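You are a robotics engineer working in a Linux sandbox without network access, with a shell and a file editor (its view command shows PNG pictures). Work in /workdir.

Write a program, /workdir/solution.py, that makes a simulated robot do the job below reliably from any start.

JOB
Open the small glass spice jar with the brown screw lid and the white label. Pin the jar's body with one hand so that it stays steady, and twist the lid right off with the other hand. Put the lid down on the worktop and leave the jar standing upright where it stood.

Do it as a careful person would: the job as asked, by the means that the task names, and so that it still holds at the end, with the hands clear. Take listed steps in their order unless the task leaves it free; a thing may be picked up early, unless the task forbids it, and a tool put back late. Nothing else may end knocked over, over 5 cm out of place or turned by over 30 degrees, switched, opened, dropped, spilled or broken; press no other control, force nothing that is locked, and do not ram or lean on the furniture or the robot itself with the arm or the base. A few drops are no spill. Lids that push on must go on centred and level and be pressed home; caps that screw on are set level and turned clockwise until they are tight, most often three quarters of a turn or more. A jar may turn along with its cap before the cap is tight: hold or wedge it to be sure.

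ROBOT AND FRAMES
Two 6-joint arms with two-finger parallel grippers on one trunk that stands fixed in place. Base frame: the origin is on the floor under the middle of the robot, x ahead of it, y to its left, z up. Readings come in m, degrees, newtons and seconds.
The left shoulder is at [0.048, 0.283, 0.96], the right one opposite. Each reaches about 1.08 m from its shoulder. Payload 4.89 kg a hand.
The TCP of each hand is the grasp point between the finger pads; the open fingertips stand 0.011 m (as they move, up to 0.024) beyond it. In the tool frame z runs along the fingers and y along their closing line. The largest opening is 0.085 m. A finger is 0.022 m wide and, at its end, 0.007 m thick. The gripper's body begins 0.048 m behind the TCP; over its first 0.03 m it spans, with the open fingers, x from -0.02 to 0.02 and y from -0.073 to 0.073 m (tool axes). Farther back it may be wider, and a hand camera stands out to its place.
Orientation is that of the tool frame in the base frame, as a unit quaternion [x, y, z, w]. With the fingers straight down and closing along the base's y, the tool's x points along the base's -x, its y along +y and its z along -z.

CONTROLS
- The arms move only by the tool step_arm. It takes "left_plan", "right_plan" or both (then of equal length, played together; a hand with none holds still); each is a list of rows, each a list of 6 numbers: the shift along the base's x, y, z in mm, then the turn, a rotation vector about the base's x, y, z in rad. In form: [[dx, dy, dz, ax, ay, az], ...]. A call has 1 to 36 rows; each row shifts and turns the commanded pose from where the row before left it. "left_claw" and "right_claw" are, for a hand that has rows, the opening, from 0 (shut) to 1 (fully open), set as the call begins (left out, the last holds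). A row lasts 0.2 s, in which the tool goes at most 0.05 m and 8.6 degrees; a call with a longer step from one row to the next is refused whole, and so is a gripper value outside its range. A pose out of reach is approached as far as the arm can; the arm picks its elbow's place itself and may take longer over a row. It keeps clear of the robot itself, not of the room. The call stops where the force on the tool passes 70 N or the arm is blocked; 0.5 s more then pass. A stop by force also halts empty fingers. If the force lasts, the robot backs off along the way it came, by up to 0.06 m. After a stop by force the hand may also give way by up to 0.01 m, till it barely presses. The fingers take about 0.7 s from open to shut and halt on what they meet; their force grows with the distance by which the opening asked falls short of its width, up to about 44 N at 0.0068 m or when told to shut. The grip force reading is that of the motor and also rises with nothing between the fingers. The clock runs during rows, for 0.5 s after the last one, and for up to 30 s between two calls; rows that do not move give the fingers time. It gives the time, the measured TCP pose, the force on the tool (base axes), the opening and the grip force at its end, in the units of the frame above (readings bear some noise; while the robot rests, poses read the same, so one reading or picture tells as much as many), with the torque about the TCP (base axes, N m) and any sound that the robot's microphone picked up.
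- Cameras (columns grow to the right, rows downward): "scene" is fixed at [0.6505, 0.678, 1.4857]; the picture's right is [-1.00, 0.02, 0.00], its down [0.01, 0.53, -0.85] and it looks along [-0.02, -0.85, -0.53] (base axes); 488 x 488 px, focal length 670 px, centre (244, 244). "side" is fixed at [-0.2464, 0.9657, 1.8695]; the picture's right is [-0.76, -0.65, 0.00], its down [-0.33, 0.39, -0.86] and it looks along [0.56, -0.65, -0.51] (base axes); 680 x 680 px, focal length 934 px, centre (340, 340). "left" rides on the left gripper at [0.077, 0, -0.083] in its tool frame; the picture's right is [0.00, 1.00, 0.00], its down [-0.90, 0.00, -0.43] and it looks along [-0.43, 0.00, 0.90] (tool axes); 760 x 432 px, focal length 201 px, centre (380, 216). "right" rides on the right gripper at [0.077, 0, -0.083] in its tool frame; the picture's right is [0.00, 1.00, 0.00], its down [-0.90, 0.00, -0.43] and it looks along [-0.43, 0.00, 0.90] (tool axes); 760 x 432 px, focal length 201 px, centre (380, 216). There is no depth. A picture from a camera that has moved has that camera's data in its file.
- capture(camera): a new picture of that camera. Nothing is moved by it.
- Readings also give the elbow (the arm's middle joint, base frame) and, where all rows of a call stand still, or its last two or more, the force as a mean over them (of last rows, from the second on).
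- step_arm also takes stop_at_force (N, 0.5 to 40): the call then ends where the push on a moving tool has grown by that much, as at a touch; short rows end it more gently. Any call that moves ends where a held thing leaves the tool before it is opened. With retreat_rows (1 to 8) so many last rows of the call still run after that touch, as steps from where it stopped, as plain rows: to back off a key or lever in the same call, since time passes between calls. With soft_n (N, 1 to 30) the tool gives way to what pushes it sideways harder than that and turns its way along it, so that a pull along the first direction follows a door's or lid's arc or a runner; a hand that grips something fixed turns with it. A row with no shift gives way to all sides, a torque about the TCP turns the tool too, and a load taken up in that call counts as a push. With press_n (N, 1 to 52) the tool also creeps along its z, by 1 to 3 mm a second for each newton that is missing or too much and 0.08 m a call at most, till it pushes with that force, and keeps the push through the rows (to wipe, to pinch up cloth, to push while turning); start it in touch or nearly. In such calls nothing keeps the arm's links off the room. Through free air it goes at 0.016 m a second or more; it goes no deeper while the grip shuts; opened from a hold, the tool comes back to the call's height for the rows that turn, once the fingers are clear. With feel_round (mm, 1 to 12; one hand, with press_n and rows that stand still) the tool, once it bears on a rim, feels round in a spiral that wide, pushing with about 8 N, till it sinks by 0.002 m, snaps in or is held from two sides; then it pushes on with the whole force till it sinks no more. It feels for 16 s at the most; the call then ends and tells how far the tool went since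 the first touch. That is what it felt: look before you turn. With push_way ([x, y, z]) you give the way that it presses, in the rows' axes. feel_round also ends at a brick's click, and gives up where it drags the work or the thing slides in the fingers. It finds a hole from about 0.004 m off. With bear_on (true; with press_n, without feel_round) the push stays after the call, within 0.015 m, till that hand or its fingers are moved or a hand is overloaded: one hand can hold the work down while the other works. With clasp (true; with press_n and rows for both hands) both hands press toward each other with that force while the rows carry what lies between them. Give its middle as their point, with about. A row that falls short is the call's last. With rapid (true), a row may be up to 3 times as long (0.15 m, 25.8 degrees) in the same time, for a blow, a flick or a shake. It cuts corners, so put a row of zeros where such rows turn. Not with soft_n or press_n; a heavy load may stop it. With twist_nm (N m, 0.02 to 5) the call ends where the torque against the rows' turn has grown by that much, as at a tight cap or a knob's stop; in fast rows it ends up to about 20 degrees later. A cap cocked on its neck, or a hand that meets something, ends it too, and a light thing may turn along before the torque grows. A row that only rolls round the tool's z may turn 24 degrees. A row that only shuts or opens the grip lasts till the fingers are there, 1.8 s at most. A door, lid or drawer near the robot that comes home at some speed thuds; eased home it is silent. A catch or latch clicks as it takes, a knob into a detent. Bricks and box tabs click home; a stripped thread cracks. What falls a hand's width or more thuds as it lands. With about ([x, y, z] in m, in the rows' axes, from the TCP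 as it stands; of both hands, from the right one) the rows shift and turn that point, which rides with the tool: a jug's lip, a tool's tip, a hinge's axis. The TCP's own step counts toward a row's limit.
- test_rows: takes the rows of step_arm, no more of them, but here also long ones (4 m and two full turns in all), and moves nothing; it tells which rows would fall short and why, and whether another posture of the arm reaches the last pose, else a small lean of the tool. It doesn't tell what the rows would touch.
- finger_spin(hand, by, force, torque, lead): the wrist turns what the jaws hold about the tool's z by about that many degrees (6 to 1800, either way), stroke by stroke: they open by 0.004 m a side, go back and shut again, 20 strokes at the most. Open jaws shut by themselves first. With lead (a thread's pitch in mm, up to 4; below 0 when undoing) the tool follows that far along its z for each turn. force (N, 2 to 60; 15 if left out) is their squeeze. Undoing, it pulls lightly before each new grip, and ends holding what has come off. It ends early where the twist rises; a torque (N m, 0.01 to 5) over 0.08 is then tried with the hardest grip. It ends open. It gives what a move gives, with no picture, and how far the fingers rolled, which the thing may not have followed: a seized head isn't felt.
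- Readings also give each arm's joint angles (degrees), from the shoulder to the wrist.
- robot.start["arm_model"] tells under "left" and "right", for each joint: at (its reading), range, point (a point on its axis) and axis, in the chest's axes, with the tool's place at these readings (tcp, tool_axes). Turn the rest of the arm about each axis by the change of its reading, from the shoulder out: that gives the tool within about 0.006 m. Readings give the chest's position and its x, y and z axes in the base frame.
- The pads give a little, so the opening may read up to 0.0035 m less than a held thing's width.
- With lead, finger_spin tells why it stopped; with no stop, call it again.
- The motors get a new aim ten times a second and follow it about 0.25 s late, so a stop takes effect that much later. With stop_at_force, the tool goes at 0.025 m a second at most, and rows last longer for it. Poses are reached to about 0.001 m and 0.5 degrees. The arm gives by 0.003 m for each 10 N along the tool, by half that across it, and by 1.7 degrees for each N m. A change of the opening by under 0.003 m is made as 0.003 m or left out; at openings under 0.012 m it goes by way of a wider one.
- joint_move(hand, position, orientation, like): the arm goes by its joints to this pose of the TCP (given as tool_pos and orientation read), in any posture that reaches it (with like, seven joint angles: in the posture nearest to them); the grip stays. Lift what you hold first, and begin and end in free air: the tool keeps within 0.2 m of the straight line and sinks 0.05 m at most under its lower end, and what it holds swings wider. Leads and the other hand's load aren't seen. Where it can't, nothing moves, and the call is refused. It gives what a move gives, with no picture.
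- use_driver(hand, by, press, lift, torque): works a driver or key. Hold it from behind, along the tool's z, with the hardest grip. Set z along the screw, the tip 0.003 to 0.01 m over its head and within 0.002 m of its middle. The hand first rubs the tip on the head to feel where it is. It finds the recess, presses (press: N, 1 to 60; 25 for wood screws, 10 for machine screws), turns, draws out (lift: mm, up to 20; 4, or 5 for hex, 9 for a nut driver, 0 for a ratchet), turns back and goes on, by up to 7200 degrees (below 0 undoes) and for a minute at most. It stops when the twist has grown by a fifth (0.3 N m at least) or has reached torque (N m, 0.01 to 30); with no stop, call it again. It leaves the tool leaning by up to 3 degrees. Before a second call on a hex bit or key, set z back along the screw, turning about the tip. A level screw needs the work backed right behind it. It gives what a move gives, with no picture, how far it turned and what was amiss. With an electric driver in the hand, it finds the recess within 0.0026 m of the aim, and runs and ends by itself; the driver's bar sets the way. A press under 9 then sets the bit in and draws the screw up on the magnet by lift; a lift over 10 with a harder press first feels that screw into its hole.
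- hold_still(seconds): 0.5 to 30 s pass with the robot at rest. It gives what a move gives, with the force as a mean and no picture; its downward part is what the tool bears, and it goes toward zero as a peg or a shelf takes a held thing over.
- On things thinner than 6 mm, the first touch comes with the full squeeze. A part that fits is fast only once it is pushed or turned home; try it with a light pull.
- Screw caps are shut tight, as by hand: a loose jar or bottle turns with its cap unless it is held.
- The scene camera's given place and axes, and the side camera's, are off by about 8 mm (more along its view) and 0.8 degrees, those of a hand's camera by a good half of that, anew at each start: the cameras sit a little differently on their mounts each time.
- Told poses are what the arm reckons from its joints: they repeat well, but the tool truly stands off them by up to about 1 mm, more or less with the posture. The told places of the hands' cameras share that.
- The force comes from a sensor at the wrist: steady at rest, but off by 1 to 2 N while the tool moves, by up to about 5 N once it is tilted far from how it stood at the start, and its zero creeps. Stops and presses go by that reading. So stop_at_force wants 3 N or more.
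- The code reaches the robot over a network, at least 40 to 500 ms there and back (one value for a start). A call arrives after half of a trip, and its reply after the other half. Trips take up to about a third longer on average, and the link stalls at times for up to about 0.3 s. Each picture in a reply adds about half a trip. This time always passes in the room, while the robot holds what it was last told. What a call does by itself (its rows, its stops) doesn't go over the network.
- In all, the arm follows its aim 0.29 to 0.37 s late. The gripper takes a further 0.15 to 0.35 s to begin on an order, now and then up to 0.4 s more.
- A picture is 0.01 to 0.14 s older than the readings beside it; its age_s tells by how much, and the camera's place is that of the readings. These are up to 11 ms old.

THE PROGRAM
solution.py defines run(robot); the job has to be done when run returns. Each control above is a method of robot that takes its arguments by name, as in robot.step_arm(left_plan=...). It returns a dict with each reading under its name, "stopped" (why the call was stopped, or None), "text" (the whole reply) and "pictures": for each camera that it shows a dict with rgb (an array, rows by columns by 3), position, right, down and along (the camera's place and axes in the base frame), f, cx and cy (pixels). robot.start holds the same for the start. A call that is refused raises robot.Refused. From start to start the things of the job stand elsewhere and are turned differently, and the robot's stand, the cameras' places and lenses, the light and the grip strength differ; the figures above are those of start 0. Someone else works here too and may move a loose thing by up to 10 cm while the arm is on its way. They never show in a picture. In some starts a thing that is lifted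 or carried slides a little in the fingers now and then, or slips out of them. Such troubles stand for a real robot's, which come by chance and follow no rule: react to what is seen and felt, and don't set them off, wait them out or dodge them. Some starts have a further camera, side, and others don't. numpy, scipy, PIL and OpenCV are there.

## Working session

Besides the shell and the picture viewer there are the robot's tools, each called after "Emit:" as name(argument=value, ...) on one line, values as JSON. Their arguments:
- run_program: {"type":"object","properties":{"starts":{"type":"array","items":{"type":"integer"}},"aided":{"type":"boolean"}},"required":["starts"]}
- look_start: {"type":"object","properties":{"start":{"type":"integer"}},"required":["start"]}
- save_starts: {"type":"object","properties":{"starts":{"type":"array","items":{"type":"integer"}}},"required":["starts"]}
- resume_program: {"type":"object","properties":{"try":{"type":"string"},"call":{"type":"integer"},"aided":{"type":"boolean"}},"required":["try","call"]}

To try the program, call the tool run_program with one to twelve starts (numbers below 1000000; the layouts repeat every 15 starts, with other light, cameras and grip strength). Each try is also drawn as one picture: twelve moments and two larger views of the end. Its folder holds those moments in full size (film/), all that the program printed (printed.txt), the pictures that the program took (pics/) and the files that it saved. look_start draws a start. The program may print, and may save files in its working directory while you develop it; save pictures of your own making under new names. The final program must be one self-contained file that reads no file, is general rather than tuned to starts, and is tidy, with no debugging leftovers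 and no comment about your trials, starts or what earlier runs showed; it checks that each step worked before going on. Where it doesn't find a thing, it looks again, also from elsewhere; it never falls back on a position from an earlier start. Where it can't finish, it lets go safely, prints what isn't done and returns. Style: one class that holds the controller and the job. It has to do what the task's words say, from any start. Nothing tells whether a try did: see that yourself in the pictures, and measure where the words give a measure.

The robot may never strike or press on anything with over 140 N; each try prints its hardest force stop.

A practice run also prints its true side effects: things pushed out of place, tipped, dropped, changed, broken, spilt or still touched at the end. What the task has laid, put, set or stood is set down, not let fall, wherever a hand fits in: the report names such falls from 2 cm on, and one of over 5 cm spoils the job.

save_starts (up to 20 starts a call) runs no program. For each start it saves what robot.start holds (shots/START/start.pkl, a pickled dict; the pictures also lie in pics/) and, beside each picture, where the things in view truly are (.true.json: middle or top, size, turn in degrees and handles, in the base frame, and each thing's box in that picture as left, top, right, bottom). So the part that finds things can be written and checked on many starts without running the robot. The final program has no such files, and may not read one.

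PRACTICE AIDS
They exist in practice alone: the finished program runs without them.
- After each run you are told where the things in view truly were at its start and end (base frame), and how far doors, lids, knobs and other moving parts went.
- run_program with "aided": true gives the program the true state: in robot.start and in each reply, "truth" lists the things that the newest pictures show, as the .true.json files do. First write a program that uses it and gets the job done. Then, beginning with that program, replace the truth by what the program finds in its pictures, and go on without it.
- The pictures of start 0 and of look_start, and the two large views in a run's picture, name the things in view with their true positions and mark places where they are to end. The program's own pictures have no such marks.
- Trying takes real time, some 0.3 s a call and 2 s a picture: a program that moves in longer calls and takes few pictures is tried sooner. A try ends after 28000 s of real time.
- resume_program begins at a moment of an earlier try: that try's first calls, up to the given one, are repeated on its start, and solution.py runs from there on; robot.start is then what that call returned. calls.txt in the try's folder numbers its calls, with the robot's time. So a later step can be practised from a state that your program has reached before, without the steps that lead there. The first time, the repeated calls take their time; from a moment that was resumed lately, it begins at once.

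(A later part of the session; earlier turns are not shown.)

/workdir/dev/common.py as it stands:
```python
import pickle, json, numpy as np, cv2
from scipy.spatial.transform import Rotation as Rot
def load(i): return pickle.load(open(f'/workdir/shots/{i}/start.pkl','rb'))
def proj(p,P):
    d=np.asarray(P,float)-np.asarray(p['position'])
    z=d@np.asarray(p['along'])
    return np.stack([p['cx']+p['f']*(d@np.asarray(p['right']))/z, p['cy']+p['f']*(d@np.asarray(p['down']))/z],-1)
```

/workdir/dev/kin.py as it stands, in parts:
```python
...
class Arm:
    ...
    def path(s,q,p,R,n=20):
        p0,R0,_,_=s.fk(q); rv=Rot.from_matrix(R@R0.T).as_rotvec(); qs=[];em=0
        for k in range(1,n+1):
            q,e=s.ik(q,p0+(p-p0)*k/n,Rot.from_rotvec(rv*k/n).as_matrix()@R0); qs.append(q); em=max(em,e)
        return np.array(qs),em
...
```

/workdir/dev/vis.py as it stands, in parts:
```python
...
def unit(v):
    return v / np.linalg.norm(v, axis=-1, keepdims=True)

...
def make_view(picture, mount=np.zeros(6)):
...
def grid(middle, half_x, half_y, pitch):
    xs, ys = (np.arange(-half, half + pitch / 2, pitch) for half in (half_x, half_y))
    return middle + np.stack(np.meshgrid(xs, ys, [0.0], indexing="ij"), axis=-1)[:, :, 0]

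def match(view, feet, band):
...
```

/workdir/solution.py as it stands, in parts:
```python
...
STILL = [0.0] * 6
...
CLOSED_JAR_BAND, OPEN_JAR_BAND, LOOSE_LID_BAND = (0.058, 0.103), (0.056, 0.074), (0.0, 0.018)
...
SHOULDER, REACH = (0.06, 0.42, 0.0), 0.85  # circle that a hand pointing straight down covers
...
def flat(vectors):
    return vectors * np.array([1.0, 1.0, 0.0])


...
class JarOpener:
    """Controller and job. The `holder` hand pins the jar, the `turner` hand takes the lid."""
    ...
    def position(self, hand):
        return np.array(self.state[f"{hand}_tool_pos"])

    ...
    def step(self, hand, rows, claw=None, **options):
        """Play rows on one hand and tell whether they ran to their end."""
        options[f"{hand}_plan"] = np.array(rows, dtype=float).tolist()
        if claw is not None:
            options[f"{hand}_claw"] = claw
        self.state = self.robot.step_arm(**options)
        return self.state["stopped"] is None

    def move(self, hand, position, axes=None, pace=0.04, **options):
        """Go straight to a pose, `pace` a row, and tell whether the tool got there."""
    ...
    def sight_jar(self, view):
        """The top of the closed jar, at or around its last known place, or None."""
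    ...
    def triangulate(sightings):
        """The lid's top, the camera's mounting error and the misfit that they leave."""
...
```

Emit:
run_program(starts=[120,121,122,123,125,126,127,128,129,130,131,132])

```text
start 120: the program ran to its end; ended at 133 s after 73 calls; force stops 0; side effects: none; picture: runs/008_start120/film.png
truly, at the start (base frame, m): spice jar middle [0.798, 0.097, 0.96], turned -123.0 degrees; lid middle [0.798, 0.097, 1.004], turned -123.0 degrees
truly, at the end (base frame, m): spice jar middle [0.799, 0.097, 0.96], turned -123.0 degrees; lid middle [0.797, 0.217, 0.919], turned -173.0 degrees; spoon rest middle [0.986, -0.035, 0.917], turned -89.0 degrees; wooden spoon middle [0.987, -0.045, 0.922], turned -89.0 degrees
truly, parts that move: left pan cupboard door turns from 0 (shut) to 108 (open) degrees: 0 at the start, 0 to 0 on the way, 0 at the end
Done: the lid lies on the worktop and the open jar stands in its place.

start 121: the program ran to its end; ended at 126 s after 72 calls; force stops 0; side effects: none; picture: runs/008_start121/film.png
truly, at the start (base frame, m): spice jar middle [0.712, 0.123, 0.96], turned 141.0 degrees; lid middle [0.712, 0.123, 1.004], turned 141.0 degrees; wooden spoon middle [0.887, 0.005, 0.922], turned -89.0 degrees
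truly, at the end (base frame, m): spice jar middle [0.712, 0.124, 0.96], turned 142.0 degrees; lid middle [0.711, 0.245, 0.919], turned 91.0 degrees; spoon rest middle [0.887, 0.015, 0.917], turned -89.0 degrees; wooden spoon middle [0.887, 0.005, 0.922], turned -89.0 degrees
truly, parts that move: left pan cupboard door turns from 0 (shut) to 108 (open) degrees: 0 at the start, 0 to 0 on the way, 0 at the end
Done: the lid lies on the worktop and the open jar stands in its place.

start 122: the program ran to its end; ended at 122 s after 71 calls; force stops 0; side effects: none; picture: runs/008_start122/film.png
truly, at the start (base frame, m): spice jar middle [0.679, 0.09, 0.96], turned -118.0 degrees; lid middle [0.679, 0.09, 1.004], turned -117.0 degrees
truly, at the end (base frame, m): spice jar middle [0.68, 0.09, 0.96], turned -117.0 degrees; lid middle [0.696, 0.205, 0.919], turned -174.0 degrees; spoon rest middle [0.937, 0.015, 0.917], turned -89.0 degrees; wooden spoon middle [0.937, 0.005, 0.922], turned -89.0 degrees
truly, parts that move: left pan cupboard door turns from 0 (shut) to 108 (open) degrees: 0 at the start, 0 to 0 on the way, 0 at the end
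Done: the lid lies on the worktop and the open jar stands in its place.

start 123: the program ran to its end; ended at 117 s after 71 calls; force stops 0; side effects: none; picture: runs/008_start123/film.png
truly, at the start (base frame, m): spice jar middle [0.625, 0.029, 0.96], turned -11.0 degrees; lid middle [0.625, 0.029, 1.004], turned -11.0 degrees
truly, at the end (base frame, m): spice jar middle [0.625, 0.029, 0.96], turned -11.0 degrees; lid middle [0.637, 0.146, 0.919], turned -67.0 degrees; spoon rest middle [0.887, 0.015, 0.917], turned -89.0 degrees; wooden spoon middle [0.887, 0.005, 0.922], turned -89.0 degrees
truly, parts that move: left pan cupboard door turns from 0 (shut) to 108 (open) degrees: 0 at the start, 0 to 0 on the way, 0 at the end
Done: the lid lies on the worktop and the open jar stands in its place.

start 125: the program ran to its end; ended at 134 s after 71 calls; force stops 0; side effects: none; picture: runs/008_start125/film.png
truly, at the start (base frame, m): spice jar middle [0.777, 0.076, 0.96], turned 152.0 degrees; lid middle [0.777, 0.076, 1.004], turned 152.0 degrees
truly, at the end (base frame, m): spice jar middle [0.778, 0.075, 0.96], turned 153.0 degrees; lid middle [0.778, 0.194, 0.919], turned 103.0 degrees; spoon rest middle [0.886, -0.085, 0.917], turned -89.0 degrees; wooden spoon middle [0.886, -0.095, 0.922], turned -89.0 degrees; cheese bowl middle [0.95, 0.36, 0.946], turned -90.0 degrees; mixing bowl middle [1.111, 0.08, 0.966], turned -90.0 degrees
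Done: the lid lies on the worktop and the open jar stands in its place.

start 126: the program ran to its end; ended at 130 s after 73 calls; force stops 0; side effects: none; picture: runs/008_start126/film.png
truly, at the start (base frame, m): spice jar middle [0.703, 0.025, 0.96], turned -139.0 degrees; lid middle [0.703, 0.025, 1.004], turned -139.0 degrees
truly, at the end (base frame, m): spice jar middle [0.702, 0.026, 0.96], turned -139.0 degrees; lid middle [0.703, 0.146, 0.919], turned 171.0 degrees; spoon rest middle [0.936, -0.035, 0.917], turned -89.0 degrees; wooden spoon middle [0.937, -0.045, 0.922], turned -89.0 degrees
truly, parts that move: left pan cupboard door turns from 0 (shut) to 108 (open) degrees: 0 at the start, 0 to 0 on the way, 0 at the end
Done: the lid lies on the worktop and the open jar stands in its place.

start 127: the program ran to its end; ended at 125 s after 73 calls; force stops 0; side effects: none; picture: runs/008_start127/film.png
truly, at the start (base frame, m): spice jar middle [0.707, 0.084, 0.96], turned -101.0 degrees; lid middle [0.707, 0.084, 1.004], turned -101.0 degrees
truly, at the end (base frame, m): spice jar middle [0.708, 0.083, 0.96], turned -102.0 degrees; lid middle [0.707, 0.204, 0.919], turned -152.0 degrees; spoon rest middle [0.936, -0.035, 0.917], turned -89.0 degrees; wooden spoon middle [0.937, -0.045, 0.922], turned -89.0 degrees
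truly, parts that move: left pan cupboard door turns from 0 (shut) to 108 (open) degrees: 0 at the start, 0 to 0 on the way, 0 at the end
Done: the lid lies on the worktop and the open jar stands in its place.

start 128: the program ran to its end; ended at 150 s after 72 calls; force stops 0; side effects: none; picture: runs/008_start128/film.png
truly, at the start (base frame, m): spice jar middle [0.669, 0.063, 0.96], turned 85.0 degrees; lid middle [0.669, 0.063, 1.004], turned 85.0 degrees; wooden spoon middle [0.887, 0.005, 0.922], turned -89.0 degrees; spoon rest middle [0.887, 0.015, 0.917], turned -89.0 degrees
truly, at the end (base frame, m): spice jar middle [0.67, 0.063, 0.96], turned 85.0 degrees; lid middle [0.668, 0.18, 0.919], turned 35.0 degrees; spoon rest middle [0.887, 0.015, 0.917], turned -89.0 degrees; wooden spoon middle [0.887, 0.005, 0.922], turned -89.0 degrees
truly, parts that move: left pan cupboard door turns from 0 (shut) to 108 (open) degrees: 0 at the start, 0 to 0 on the way, 0 at the end
Done: the lid lies on the worktop and the open jar stands in its place.

start 129: the program ran to its end; ended at 120 s after 73 calls; force stops 0; side effects: none; picture: runs/008_start129/film.png
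truly, at the start (base frame, m): spice jar middle [0.714, 0.015, 0.96], turned -100.0 degrees; lid middle [0.714, 0.015, 1.004], turned -100.0 degrees
truly, at the end (base frame, m): spice jar middle [0.714, 0.015, 0.96], turned -100.0 degrees; lid middle [0.713, 0.132, 0.919], turned -143.0 degrees; spoon rest middle [0.886, -0.085, 0.917], turned -89.0 degrees; wooden spoon middle [0.886, -0.095, 0.922], turned -89.0 degrees
truly, parts that move: left pan cupboard door turns from 0 (shut) to 108 (open) degrees: 0 at the start, 0 to 0 on the way, 0 at the end
Done: the lid lies on the worktop and the open jar stands in its place.

start 130: the program ran to its end; ended at 136 s after 73 calls; force stops 0; side effects: none; picture: runs/008_start130/film.png
truly, at the start (base frame, m): spice jar middle [0.82, 0.07, 0.96], turned 173.0 degrees; lid middle [0.82, 0.07, 1.004], turned 173.0 degrees
truly, at the end (base frame, m): spice jar middle [0.822, 0.069, 0.96], turned 173.0 degrees; lid middle [0.82, 0.19, 0.919], turned 123.0 degrees; spoon rest middle [0.937, -0.035, 0.917], turned -89.0 degrees; wooden spoon middle [0.937, -0.045, 0.922], turned -89.0 degrees; mixing bowl middle [1.161, 0.13, 0.966], turned -90.0 degrees; cheese bowl middle [1.0, 0.41, 0.946], turned -90.0 degrees
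Done: the lid lies on the worktop and the open jar stands in its place.

start 131: the program ran to its end; ended at 146 s after 73 calls; force stops 0; side effects: none; picture: runs/008_start131/film.png
truly, at the start (base frame, m): spice jar middle [0.713, 0.035, 0.96], turned 131.0 degrees; lid middle [0.713, 0.035, 1.004], turned 131.0 degrees
truly, at the end (base frame, m): spice jar middle [0.713, 0.035, 0.96], turned 130.0 degrees; lid middle [0.735, 0.148, 0.919], turned 69.0 degrees; spoon rest middle [0.987, 0.015, 0.917], turned -89.0 degrees; wooden spoon middle [0.987, 0.005, 0.922], turned -89.0 degrees
truly, parts that move: left pan cupboard door turns from 0 (shut) to 108 (open) degrees: 0 at the start, 0 to 0 on the way, 0 at the end
Done: the lid lies on the worktop and the open jar stands in its place.

start 132: the program ran to its end; ended at 149 s after 71 calls; force stops 0; side effects: none; picture: runs/008_start132/film.png
truly, at the start (base frame, m): spice jar middle [0.734, 0.018, 0.96], turned 72.0 degrees; lid middle [0.734, 0.018, 1.004], turned 72.0 degrees
truly, at the end (base frame, m): spice jar middle [0.734, 0.019, 0.96], turned 71.0 degrees; lid middle [0.742, 0.136, 0.919], turned 16.0 degrees; spoon rest middle [0.987, -0.035, 0.917], turned -89.0 degrees; wooden spoon middle [0.987, -0.045, 0.922], turned -89.0 degrees
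truly, parts that move: left pan cupboard door turns from 0 (shut) to 108 (open) degrees: 0 at the start, 0 to 0 on the way, 0 at the end
Done: the lid lies on the worktop and the open jar stands in its place.
```

```bash
cd /workdir; cp solution.py dev/main.py; cp solution.py dev/v1.py
cat > dev/faults.py <<'EOF'


# ---- practice only: injected faults, chosen by layout ----
LAYOUTS = {0:(0.798,0.097),1:(0.712,0.123),2:(0.679,0.09),3:(0.625,0.029),4:(0.617,-0.048),5:(0.777,0.076),6:(0.703,0.025),7:(0.707,0.084),8:(0.669,0.063),9:(0.714,0.015),10:(0.82,0.07),11:(0.713,0.035),12:(0.734,0.018),14:(0.835,0.104)}
class Faulty(JarOpener):
    def __init__(s, robot):
        super().__init__(robot)
        c=[t for t in robot.start['truth'] if t['name']=='spice jar'][0]['centre']
        k=min(LAYOUTS,key=lambda k:np.hypot(*(np.array(LAYOUTS[k])-c[:2])))
        s.f=PLAN.get(k,{}); s.n={}; s.log=[str(s.f)]
    def cnt(s,k): s.n[k]=s.n.get(k,0)+1; return s.n[k]
    def lid(s): return [t['centre'] for t in s.state['truth'] if t['name']=='lid']
    def spot_jar(s,views):
        ok=super().spot_jar(views); n=s.cnt('spot')
        if n==1 and s.f.get('blind'): return False
        if n==1 and 'offset' in s.f: s.top=s.top+s.f['offset']
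        s.log.append(f'spot {ok} {np.round(s.top,3)}'); return ok
    def measure_jar(s,v):
        ok=super().measure_jar(v); s.log.append(f'meas {s.turner} {ok} {np.round(s.top,4)}'); return ok
    def jar_in_place(s):
        if s.cnt('place')==s.f.get('stale_at'): s.top=s.top+s.f['stale']
        ok=super().jar_in_place()
        if not ok: s.log.append(f'moved {np.round(s.top,3)}')
        return ok
    def put_down_lid(s):
        if s.cnt('put')==1:
            if 'drop' in s.f:
                p=s.position(s.turner); s.move(s.turner,p+s.f['drop']*flat(s.spot-p))
                s.step(s.turner,[STILL]*3,claw=0.62); s.step(s.turner,[STILL]*3,claw=0.0)
            if s.f.get('abort'):
                s.carrying=True; p=s.position(s.turner); s.move(s.turner,p+s.f['abort']*flat(s.spot-p)); raise RuntimeError('test abort')
        ok=super().put_down_lid(); s.log.append(f'put {ok}'); return ok
    def find_lid(s):
        f=super().find_lid(); s.log.append(f'lid {np.round(f,3)} true {s.lid()}'); return f
    def pick_up_lid(s,foot):
        ok=super().pick_up_lid(foot); s.log.append(f'pick {ok}'); return ok
def run(robot):
    global REACH
    j=Faulty(robot); REACH=j.f.get('reach',0.85)
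    try: j.run()
    finally: print(' | '.join(j.log))
EOF
cat > dev/mk.sh <<'EOF'
#!/bin/bash
# usage: dev/mk.sh 'PLAN dict'
cd /workdir; { cat dev/main.py; echo; echo "PLAN = $1"; cat dev/faults.py; } > solution.py
EOF
chmod +x dev/mk.sh
dev/mk.sh '{0:dict(reach=0.76),1:dict(drop=0.0),2:dict(drop=0.5),4:dict(drop=1.0),6:dict(offset=[0,-0.07,0],stale_at=1,stale=[0.03,-0.06,0]),7:dict(blind=1),9:dict(stale_at=4,stale=[-0.05,0.05,0]),10:dict(offset=[0,-0.09,0]),12:dict(drop=0.25),11:dict(abort=0.6)}'; python3 -c "import solution"
```

```text
(no output)
```

Emit:
run_program(starts=[0,1,2,4,6,7,9,10,11,12], aided=true)

```text
start 0: the program ran to its end; ended at 138 s after 75 calls; force stops 0; side effects: none; picture: runs/009_start0/film.png
truly, at the start (base frame, m): spice jar middle [0.798, 0.097, 0.96], turned -123.0 degrees; lid middle [0.798, 0.097, 1.004], turned -123.0 degrees
truly, at the end (base frame, m): spice jar middle [0.799, 0.096, 0.96], turned -123.0 degrees; lid middle [0.752, 0.237, 0.919], turned -172.0 degrees; spoon rest middle [0.987, -0.035, 0.917], turned -89.0 degrees; wooden spoon middle [0.987, -0.045, 0.922], turned -89.0 degrees
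truly, parts that move: left pan cupboard door turns from 0 (shut) to 108 (open) degrees: 0 at the start, 0 to 0 on the way, 0 at the end
Done: the lid lies on the worktop and the open jar stands in its place.
{'reach': 0.76} | spot True [0.804 0.09  1.003] | meas left True [0.7988 0.0962 1.0135] | put True | lid [0.754 0.235 0.911] true [[0.752, 0.237, 0.919]]

start 1: the program ran to its end; ended at 140 s after 85 calls; force stops 0; side effects: none; picture: runs/009_start1/film.png
truly, at the start (base frame, m): spice jar middle [0.712, 0.123, 0.96], turned 141.0 degrees; lid middle [0.712, 0.123, 1.004], turned 142.0 degrees
truly, at the end (base frame, m): spice jar middle [0.709, 0.119, 0.96], turned -166.0 degrees; lid middle [0.707, 0.253, 0.919], turned 154.0 degrees; spoon rest middle [0.887, 0.015, 0.917], turned -89.0 degrees; wooden spoon middle [0.887, 0.005, 0.922], turned -89.0 degrees
truly, parts that move: left pan cupboard door turns from 0 (shut) to 108 (open) degrees: 0 at the start, 0 to 0 on the way, 0 at the end
Done: the lid lies on the worktop and the open jar stands in its place.
{'drop': 0.0} | spot True [0.72  0.12  1.003] | meas left True [0.7131 0.1241 1.0144] | put False | put True | lid [0.707 0.254 0.911] true [[0.707, 0.253, 0.919]]

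start 2: the program ran to its end; ended at 165 s after 89 calls; force stops 0; side effects: none; picture: runs/009_start2/film.png
truly, at the start (base frame, m): spice jar middle [0.679, 0.09, 0.96], turned -118.0 degrees; lid middle [0.679, 0.09, 1.004], turned -117.0 degrees
truly, at the end (base frame, m): spice jar middle [0.68, 0.089, 0.96], turned -117.0 degrees; lid middle [0.69, 0.207, 0.919], turned 178.0 degrees; spoon rest middle [0.937, 0.015, 0.917], turned -89.0 degrees; wooden spoon middle [0.937, 0.005, 0.922], turned -89.0 degrees
truly, parts that move: left pan cupboard door turns from 0 (shut) to 108 (open) degrees: 0 at the start, 0 to 0 on the way, 0 at the end
Done: the lid lies on the worktop and the open jar stands in its place.
{'drop': 0.5} | spot True [0.678 0.09  1.003] | meas left True [0.6797 0.089  1.0124] | put False | lid [0.686 0.147 0.909] true [[0.684, 0.15, 0.919]] | pick True | put True | lid [0.692 0.205 0.909] true [[0.69, 0.207, 0.919]]

start 4: the program ran to its end; ended at 143 s after 83 calls; force stops 0; side effects: none; picture: runs/009_start4/film.png
truly, at the start (base frame, m): spice jar middle [0.617, -0.048, 0.96], turned 173.0 degrees; lid middle [0.617, -0.048, 1.004], turned 173.0 degrees
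truly, at the end (base frame, m): spice jar middle [0.616, -0.048, 0.96], turned 175.0 degrees; lid middle [0.635, -0.162, 0.919], turned 111.0 degrees; spoon rest middle [0.886, -0.085, 0.917], turned -89.0 degrees; wooden spoon middle [0.886, -0.095, 0.922], turned -89.0 degrees; ramekin middle [0.93, -0.325, 0.939], turned -90.0 degrees
Stopped, as the twist was blocked. Not done: lid twisted off, lid put down, jar left standing.
{'drop': 1.0} | spot True [ 0.618 -0.048  1.003] | meas right True [ 0.6165 -0.0483  1.0126] | put False

start 6: the program ran to its end; ended at 160 s after 90 calls; force stops 0; side effects: none; picture: runs/009_start6/film.png
truly, at the start (base frame, m): spice jar middle [0.703, 0.025, 0.96], turned -139.0 degrees; lid middle [0.703, 0.025, 1.004], turned -139.0 degrees
truly, at the end (base frame, m): spice jar middle [0.702, 0.026, 0.96], turned -139.0 degrees; lid middle [0.701, 0.143, 0.919], turned 173.0 degrees; spoon rest middle [0.936, -0.035, 0.917], turned -89.0 degrees; wooden spoon middle [0.937, -0.045, 0.922], turned -89.0 degrees
truly, parts that move: left pan cupboard door turns from 0 (shut) to 108 (open) degrees: 0 at the start, 0 to 0 on the way, 0 at the end
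Done: the lid lies on the worktop and the open jar stands in its place.
{'offset': [0, -0.07, 0], 'stale_at': 1, 'stale': [0.03, -0.06, 0]} | spot True [ 0.708 -0.052  1.003] | meas right True [0.7032 0.0246 1.0113] | moved [0.703 0.024 1.011] | meas left True [0.7037 0.0261 1.0136] | put True | lid [0.7   0.146 0.911] true [[0.701, 0.143, 0.919]]

start 7: the program ran to its end; ended at 152 s after 85 calls; force stops 0; side effects: none; picture: runs/009_start7/film.png
truly, at the start (base frame, m): spice jar middle [0.707, 0.084, 0.96], turned -101.0 degrees; lid middle [0.707, 0.084, 1.004], turned -101.0 degrees
truly, at the end (base frame, m): spice jar middle [0.707, 0.084, 0.96], turned -101.0 degrees; lid middle [0.706, 0.203, 0.919], turned -151.0 degrees; spoon rest middle [0.936, -0.035, 0.917], turned -89.0 degrees; wooden spoon middle [0.937, -0.045, 0.922], turned -89.0 degrees
truly, parts that move: left pan cupboard door turns from 0 (shut) to 108 (open) degrees: 0 at the start, 0 to 0 on the way, 0 at the end
Done: the lid lies on the worktop and the open jar stands in its place.
{'blind': 1} | spot True [0.702 0.084 1.003] | meas left True [0.706  0.0832 1.0129] | put True | lid [0.704 0.203 0.91 ] true [[0.706, 0.203, 0.919]]

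start 9: the program ran to its end; ended at 170 s after 100 calls; force stops 0; side effects: none; picture: runs/009_start9/film.png
truly, at the start (base frame, m): spice jar middle [0.714, 0.015, 0.96], turned -100.0 degrees; lid middle [0.714, 0.015, 1.004], turned -100.0 degrees; wooden spoon middle [0.886, -0.095, 0.922], turned -89.0 degrees
truly, at the end (base frame, m): spice jar middle [0.712, 0.016, 0.96], turned -99.0 degrees; lid middle [0.711, 0.133, 0.919], turned -149.0 degrees; spoon rest middle [0.886, -0.085, 0.917], turned -89.0 degrees; wooden spoon middle [0.886, -0.095, 0.922], turned -89.0 degrees
truly, parts that move: left pan cupboard door turns from 0 (shut) to 108 (open) degrees: 0 at the start, 0 to 0 on the way, 0 at the end
Done: the lid lies on the worktop and the open jar stands in its place.
{'stale_at': 4, 'stale': [-0.05, 0.05, 0]} | spot True [ 0.732 -0.006  1.003] | meas right True [0.7132 0.0151 1.0129] | moved [0.713 0.015 1.013] | meas left True [0.7127 0.0149 1.0135] | put True | lid [0.709 0.135 0.91 ] true [[0.711, 0.133, 0.919]]

start 10: the program ran to its end; ended at 168 s after 81 calls; force stops 0; side effects: none; picture: runs/009_start10/film.png
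truly, at the start (base frame, m): spice jar middle [0.82, 0.07, 0.96], turned 173.0 degrees; lid middle [0.82, 0.07, 1.004], turned 173.0 degrees
truly, at the end (base frame, m): spice jar middle [0.821, 0.07, 0.96], turned 174.0 degrees; lid middle [0.766, -0.078, 0.919], turned 99.0 degrees; spoon rest middle [0.936, -0.035, 0.917], turned -89.0 degrees; wooden spoon middle [0.937, -0.045, 0.922], turned -89.0 degrees; ramekin middle [0.98, -0.275, 0.939], turned -90.0 degrees; mixing bowl middle [1.161, 0.13, 0.966], turned -90.0 degrees
Done: the lid lies on the worktop and the open jar stands in its place.
{'offset': [0, -0.09, 0]} | spot True [ 0.822 -0.03   1.003] | meas right True [0.8205 0.0696 1.0133] | put True | lid [ 0.763 -0.08   0.91 ] true [[0.766, -0.078, 0.919]]

start 11: the program ran to its end; ended at 121 s after 67 calls; force stops 0; side effects: none; picture: runs/009_start11/film.png
truly, at the start (base frame, m): spice jar middle [0.713, 0.035, 0.96], turned 131.0 degrees; lid middle [0.713, 0.035, 1.004], turned 131.0 degrees
truly, at the end (base frame, m): spice jar middle [0.713, 0.034, 0.96], turned 130.0 degrees; lid middle [0.727, 0.103, 0.919], turned 70.0 degrees; spoon rest middle [0.987, 0.015, 0.917], turned -89.0 degrees; wooden spoon middle [0.987, 0.005, 0.922], turned -89.0 degrees
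Stopped, as test abort. Not done: lid twisted off, lid put down, jar left standing.
{'abort': 0.6} | spot True [0.714 0.036 1.003] | meas left True [0.7135 0.0354 1.0115]

start 12: the program ran to its end; ended at 175 s after 99 calls; force stops 0; side effects: none; picture: runs/009_start12/film.png
truly, at the start (base frame, m): spice jar middle [0.734, 0.018, 0.96], turned 72.0 degrees; lid middle [0.734, 0.018, 1.004], turned 72.0 degrees
truly, at the end (base frame, m): spice jar middle [0.734, 0.018, 0.96], turned 71.0 degrees; lid middle [0.742, 0.129, 0.919], turned -121.0 degrees; spoon rest middle [0.986, -0.035, 0.917], turned -89.0 degrees; wooden spoon middle [0.987, -0.045, 0.922], turned -89.0 degrees
truly, parts that move: left pan cupboard door turns from 0 (shut) to 108 (open) degrees: 0 at the start, 0 to 0 on the way, 0 at the end; top worktop unit drawer slides from 0 (shut) to 475 (open) mm: 0 at the start, 0 to 0 on the way, 0 at the end
Done: the lid lies on the worktop and the open jar stands in its place.
{'drop': 0.25} | spot True [0.732 0.006 1.003] | meas left True [0.7332 0.0176 1.0137] | put False | lid [0.789 0.29  0.911] true [[0.783, 0.285, 0.93]] | pick False | lid [0.737 0.286 0.911] true [[0.741, 0.281, 0.919]] | pick True | put True | lid [0.739 0.132 0.911] true [[0.742, 0.129, 0.919]]
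```

```bash
cd /workdir; for s in 1 4 2 12; do ls runs/009_start$s/pics | grep png | tail -7 | tr '\n' ' '; echo; done
cat > dev/t_m.py <<'EOF'
import sys,glob,json,cv2,numpy as np
sys.path.insert(0,'dev')
from common import proj
def pic(f):
    d=json.load(open(f.replace('.png','.json'))); return d
rows=[]
for run,c in (('009_start1',(0.712,0.123)),('009_start4',(0.617,-0.048)),('009_start2',(0.679,0.09)),('009_start12',(0.734,0.018))):
    fs=sorted(glob.glob(f'runs/{run}/pics/*.png'))[4+12:][:5]
    row=[]
    for f in fs:
        im=cv2.imread(f); row.append(cv2.putText(cv2.resize(im[40:400,200:560],(300,300)),f[-14:],(3,14),0,0.5,(0,0,255),1))
    while len(row)<5: row.append(np.zeros((300,300,3),np.uint8))
    rows.append(np.hstack(row))
cv2.imwrite('dev/v.jpg',np.vstack(rows))
print(pic(fs[0]))
EOF
python3 dev/t_m.py
```

```text
027_left.png 029_left.png 033_left.png 034_left.png 081_left.png 105_left.png 107_left.png 
022_right.png 024_right.png 027_right.png 029_right.png 033_right.png 034_right.png 081_right.png 
034_left.png 083_left.png 092_left.png 094_left.png 096_left.png 109_left.png 112_left.png 
093_left.png 096_left.png 103_left.png 106_left.png 108_left.png 121_left.png 123_left.png 
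{'position': [0.7613, 0.0888, 1.1477], 'right': [0.7541, -0.6332, 0.1742], 'down': [-0.6421, -0.6551, 0.3981], 'along': [-0.138, -0.4121, -0.9007], 'f': 201.0, 'cx': 380.0, 'cy': 216.0, 'age_s': 0.014}
```

View /workdir/dev/v.jpg

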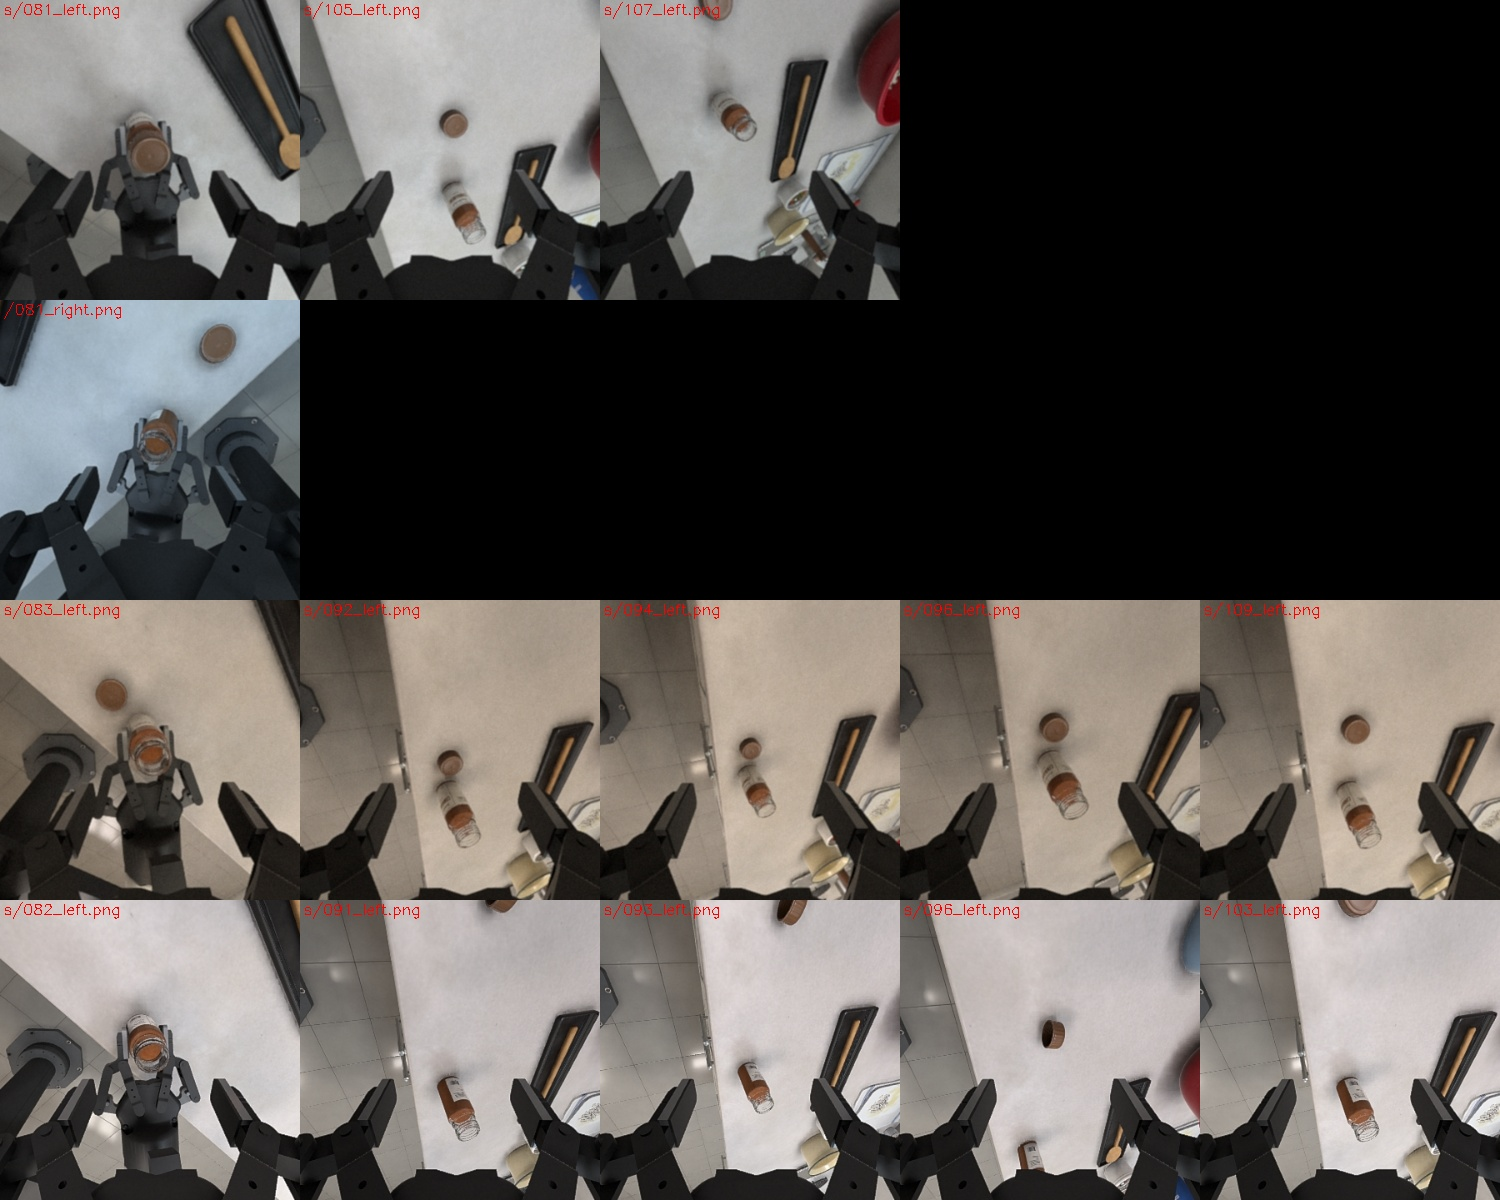

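```bash
cd /workdir; cat > dev/t_open.py <<'EOF'
import sys,glob,json,cv2,numpy as np
sys.path.insert(0,'dev')
from main import *
np.set_printoptions(precision=3,suppress=True,linewidth=200)
def pic(f):
    d={k:np.array(v) for k,v in json.load(open(f.replace('.png','.json'))).items()}; d['rgb']=cv2.imread(f)[...,::-1].copy(); return d
class R: start=None
def setup(run):
    fs=sorted(glob.glob(f'runs/{run}/pics/*.png')); j=JarOpener(R)
    j.spot_jar([j.make_view(pic(f)) for f in fs[:4]]); sg=[]
    for f in fs[4:9]:
        v=j.make_view(pic(f)); t=j.sight_jar(v)
        if t is not None: j.top=t; sg.append((v,t))
    j.top,j.mount,chi=j.triangulate(sg); return j,fs
if __name__=='__main__':
  for run in ('009_start1','009_start4','009_start2','009_start12'):
    j,fs=setup(run); v=j.make_view(pic(fs[16]),j.mount); t=j.sight_jar(v)
    print(run,None if t is None else t-j.top)
  for run in sorted(glob.glob('runs/00[78]_*')):
    j,fs=setup(run[5:]); o=[]
    for f in fs[4:9]+fs[-2:]:
        v=j.make_view(pic(f),j.mount); feet=grid(j.foot,(0.006,0.006),0.003)
        d=unit(v['position']-j.top)
        o.append(f"{np.degrees(np.arcsin(d[2])):.0f}:{j.match(v,feet,(0.089,0.107)).max():.2f}/{j.match(v,grid(j.foot,(0.012,0.012),0.003),OPEN_JAR_BAND).max():.2f}")
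    print(run[-3:],*o)
EOF
python3 dev/t_open.py
```

```text
009_start1 [-0.001 -0.004 -0.002]
009_start4 [ 0.005 -0.01  -0.007]
009_start2 [-0.002 -0.008 -0.016]
009_start12 [ 0.004  0.01  -0.01 ]
104 35:0.99/0.38 52:0.97/0.56 45:1.00/0.55 54:0.98/0.62 62:0.99/0.99 27:0.24/0.93 49:0.47/0.90
109 36:1.00/0.57 52:1.00/0.55 42:1.00/0.57 49:1.00/0.55 60:1.00/0.94 24:0.21/1.00 44:0.43/0.95
120 37:0.93/0.57 50:1.00/0.57 46:1.00/0.57 54:0.92/0.58 62:1.00/0.96 25:0.23/0.97 48:0.41/0.89
121 35:0.97/0.57 52:1.00/0.55 45:1.00/0.57 54:0.79/0.61 61:1.00/1.00 26:0.20/0.97 47:0.41/0.89
122 38:1.00/0.57 52:1.00/0.53 45:1.00/0.56 54:0.78/0.62 60:1.00/0.95 26:0.20/0.98 47:0.42/0.89
123 35:1.00/0.57 51:1.00/0.55 43:1.00/0.57 49:0.51/0.87 59:1.00/0.79 24:0.17/1.00 44:0.41/0.92
125 36:1.00/0.53 51:1.00/0.57 46:1.00/0.55 54:0.93/0.64 61:0.99/1.00 25:0.24/0.97 48:0.45/0.89
126 34:0.99/0.57 52:1.00/0.53 45:1.00/0.57 52:0.75/0.62 59:1.00/0.77 24:0.22/0.99 46:0.39/0.89
127 36:0.99/0.57 52:0.99/0.54 44:1.00/0.57 51:0.60/0.72 60:1.00/0.99 25:0.26/0.97 47:0.44/0.89
128 35:0.99/0.57 51:1.00/0.57 44:1.00/0.57 51:0.52/0.78 60:1.00/0.92 25:0.17/1.00 46:0.44/0.93
129 36:0.96/0.57 51:1.00/0.54 46:1.00/0.57 51:0.64/0.69 59:0.98/0.81 23:0.19/1.00 46:0.40/0.89
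130 37:0.99/0.49 49:1.00/0.56 44:1.00/0.55 52:0.88/0.64 62:1.00/0.99 25:0.26/0.92 47:0.48/0.88
131 35:1.00/0.57 50:1.00/0.56 44:1.00/0.57 52:0.49/0.75 61:1.00/0.98 24:0.19/0.97 45:0.42/0.93
132 36:1.00/0.57 52:1.00/0.57 42:1.00/0.57 50:0.51/0.84 61:1.00/1.00 25:0.20/1.00 46:0.41/0.94
```

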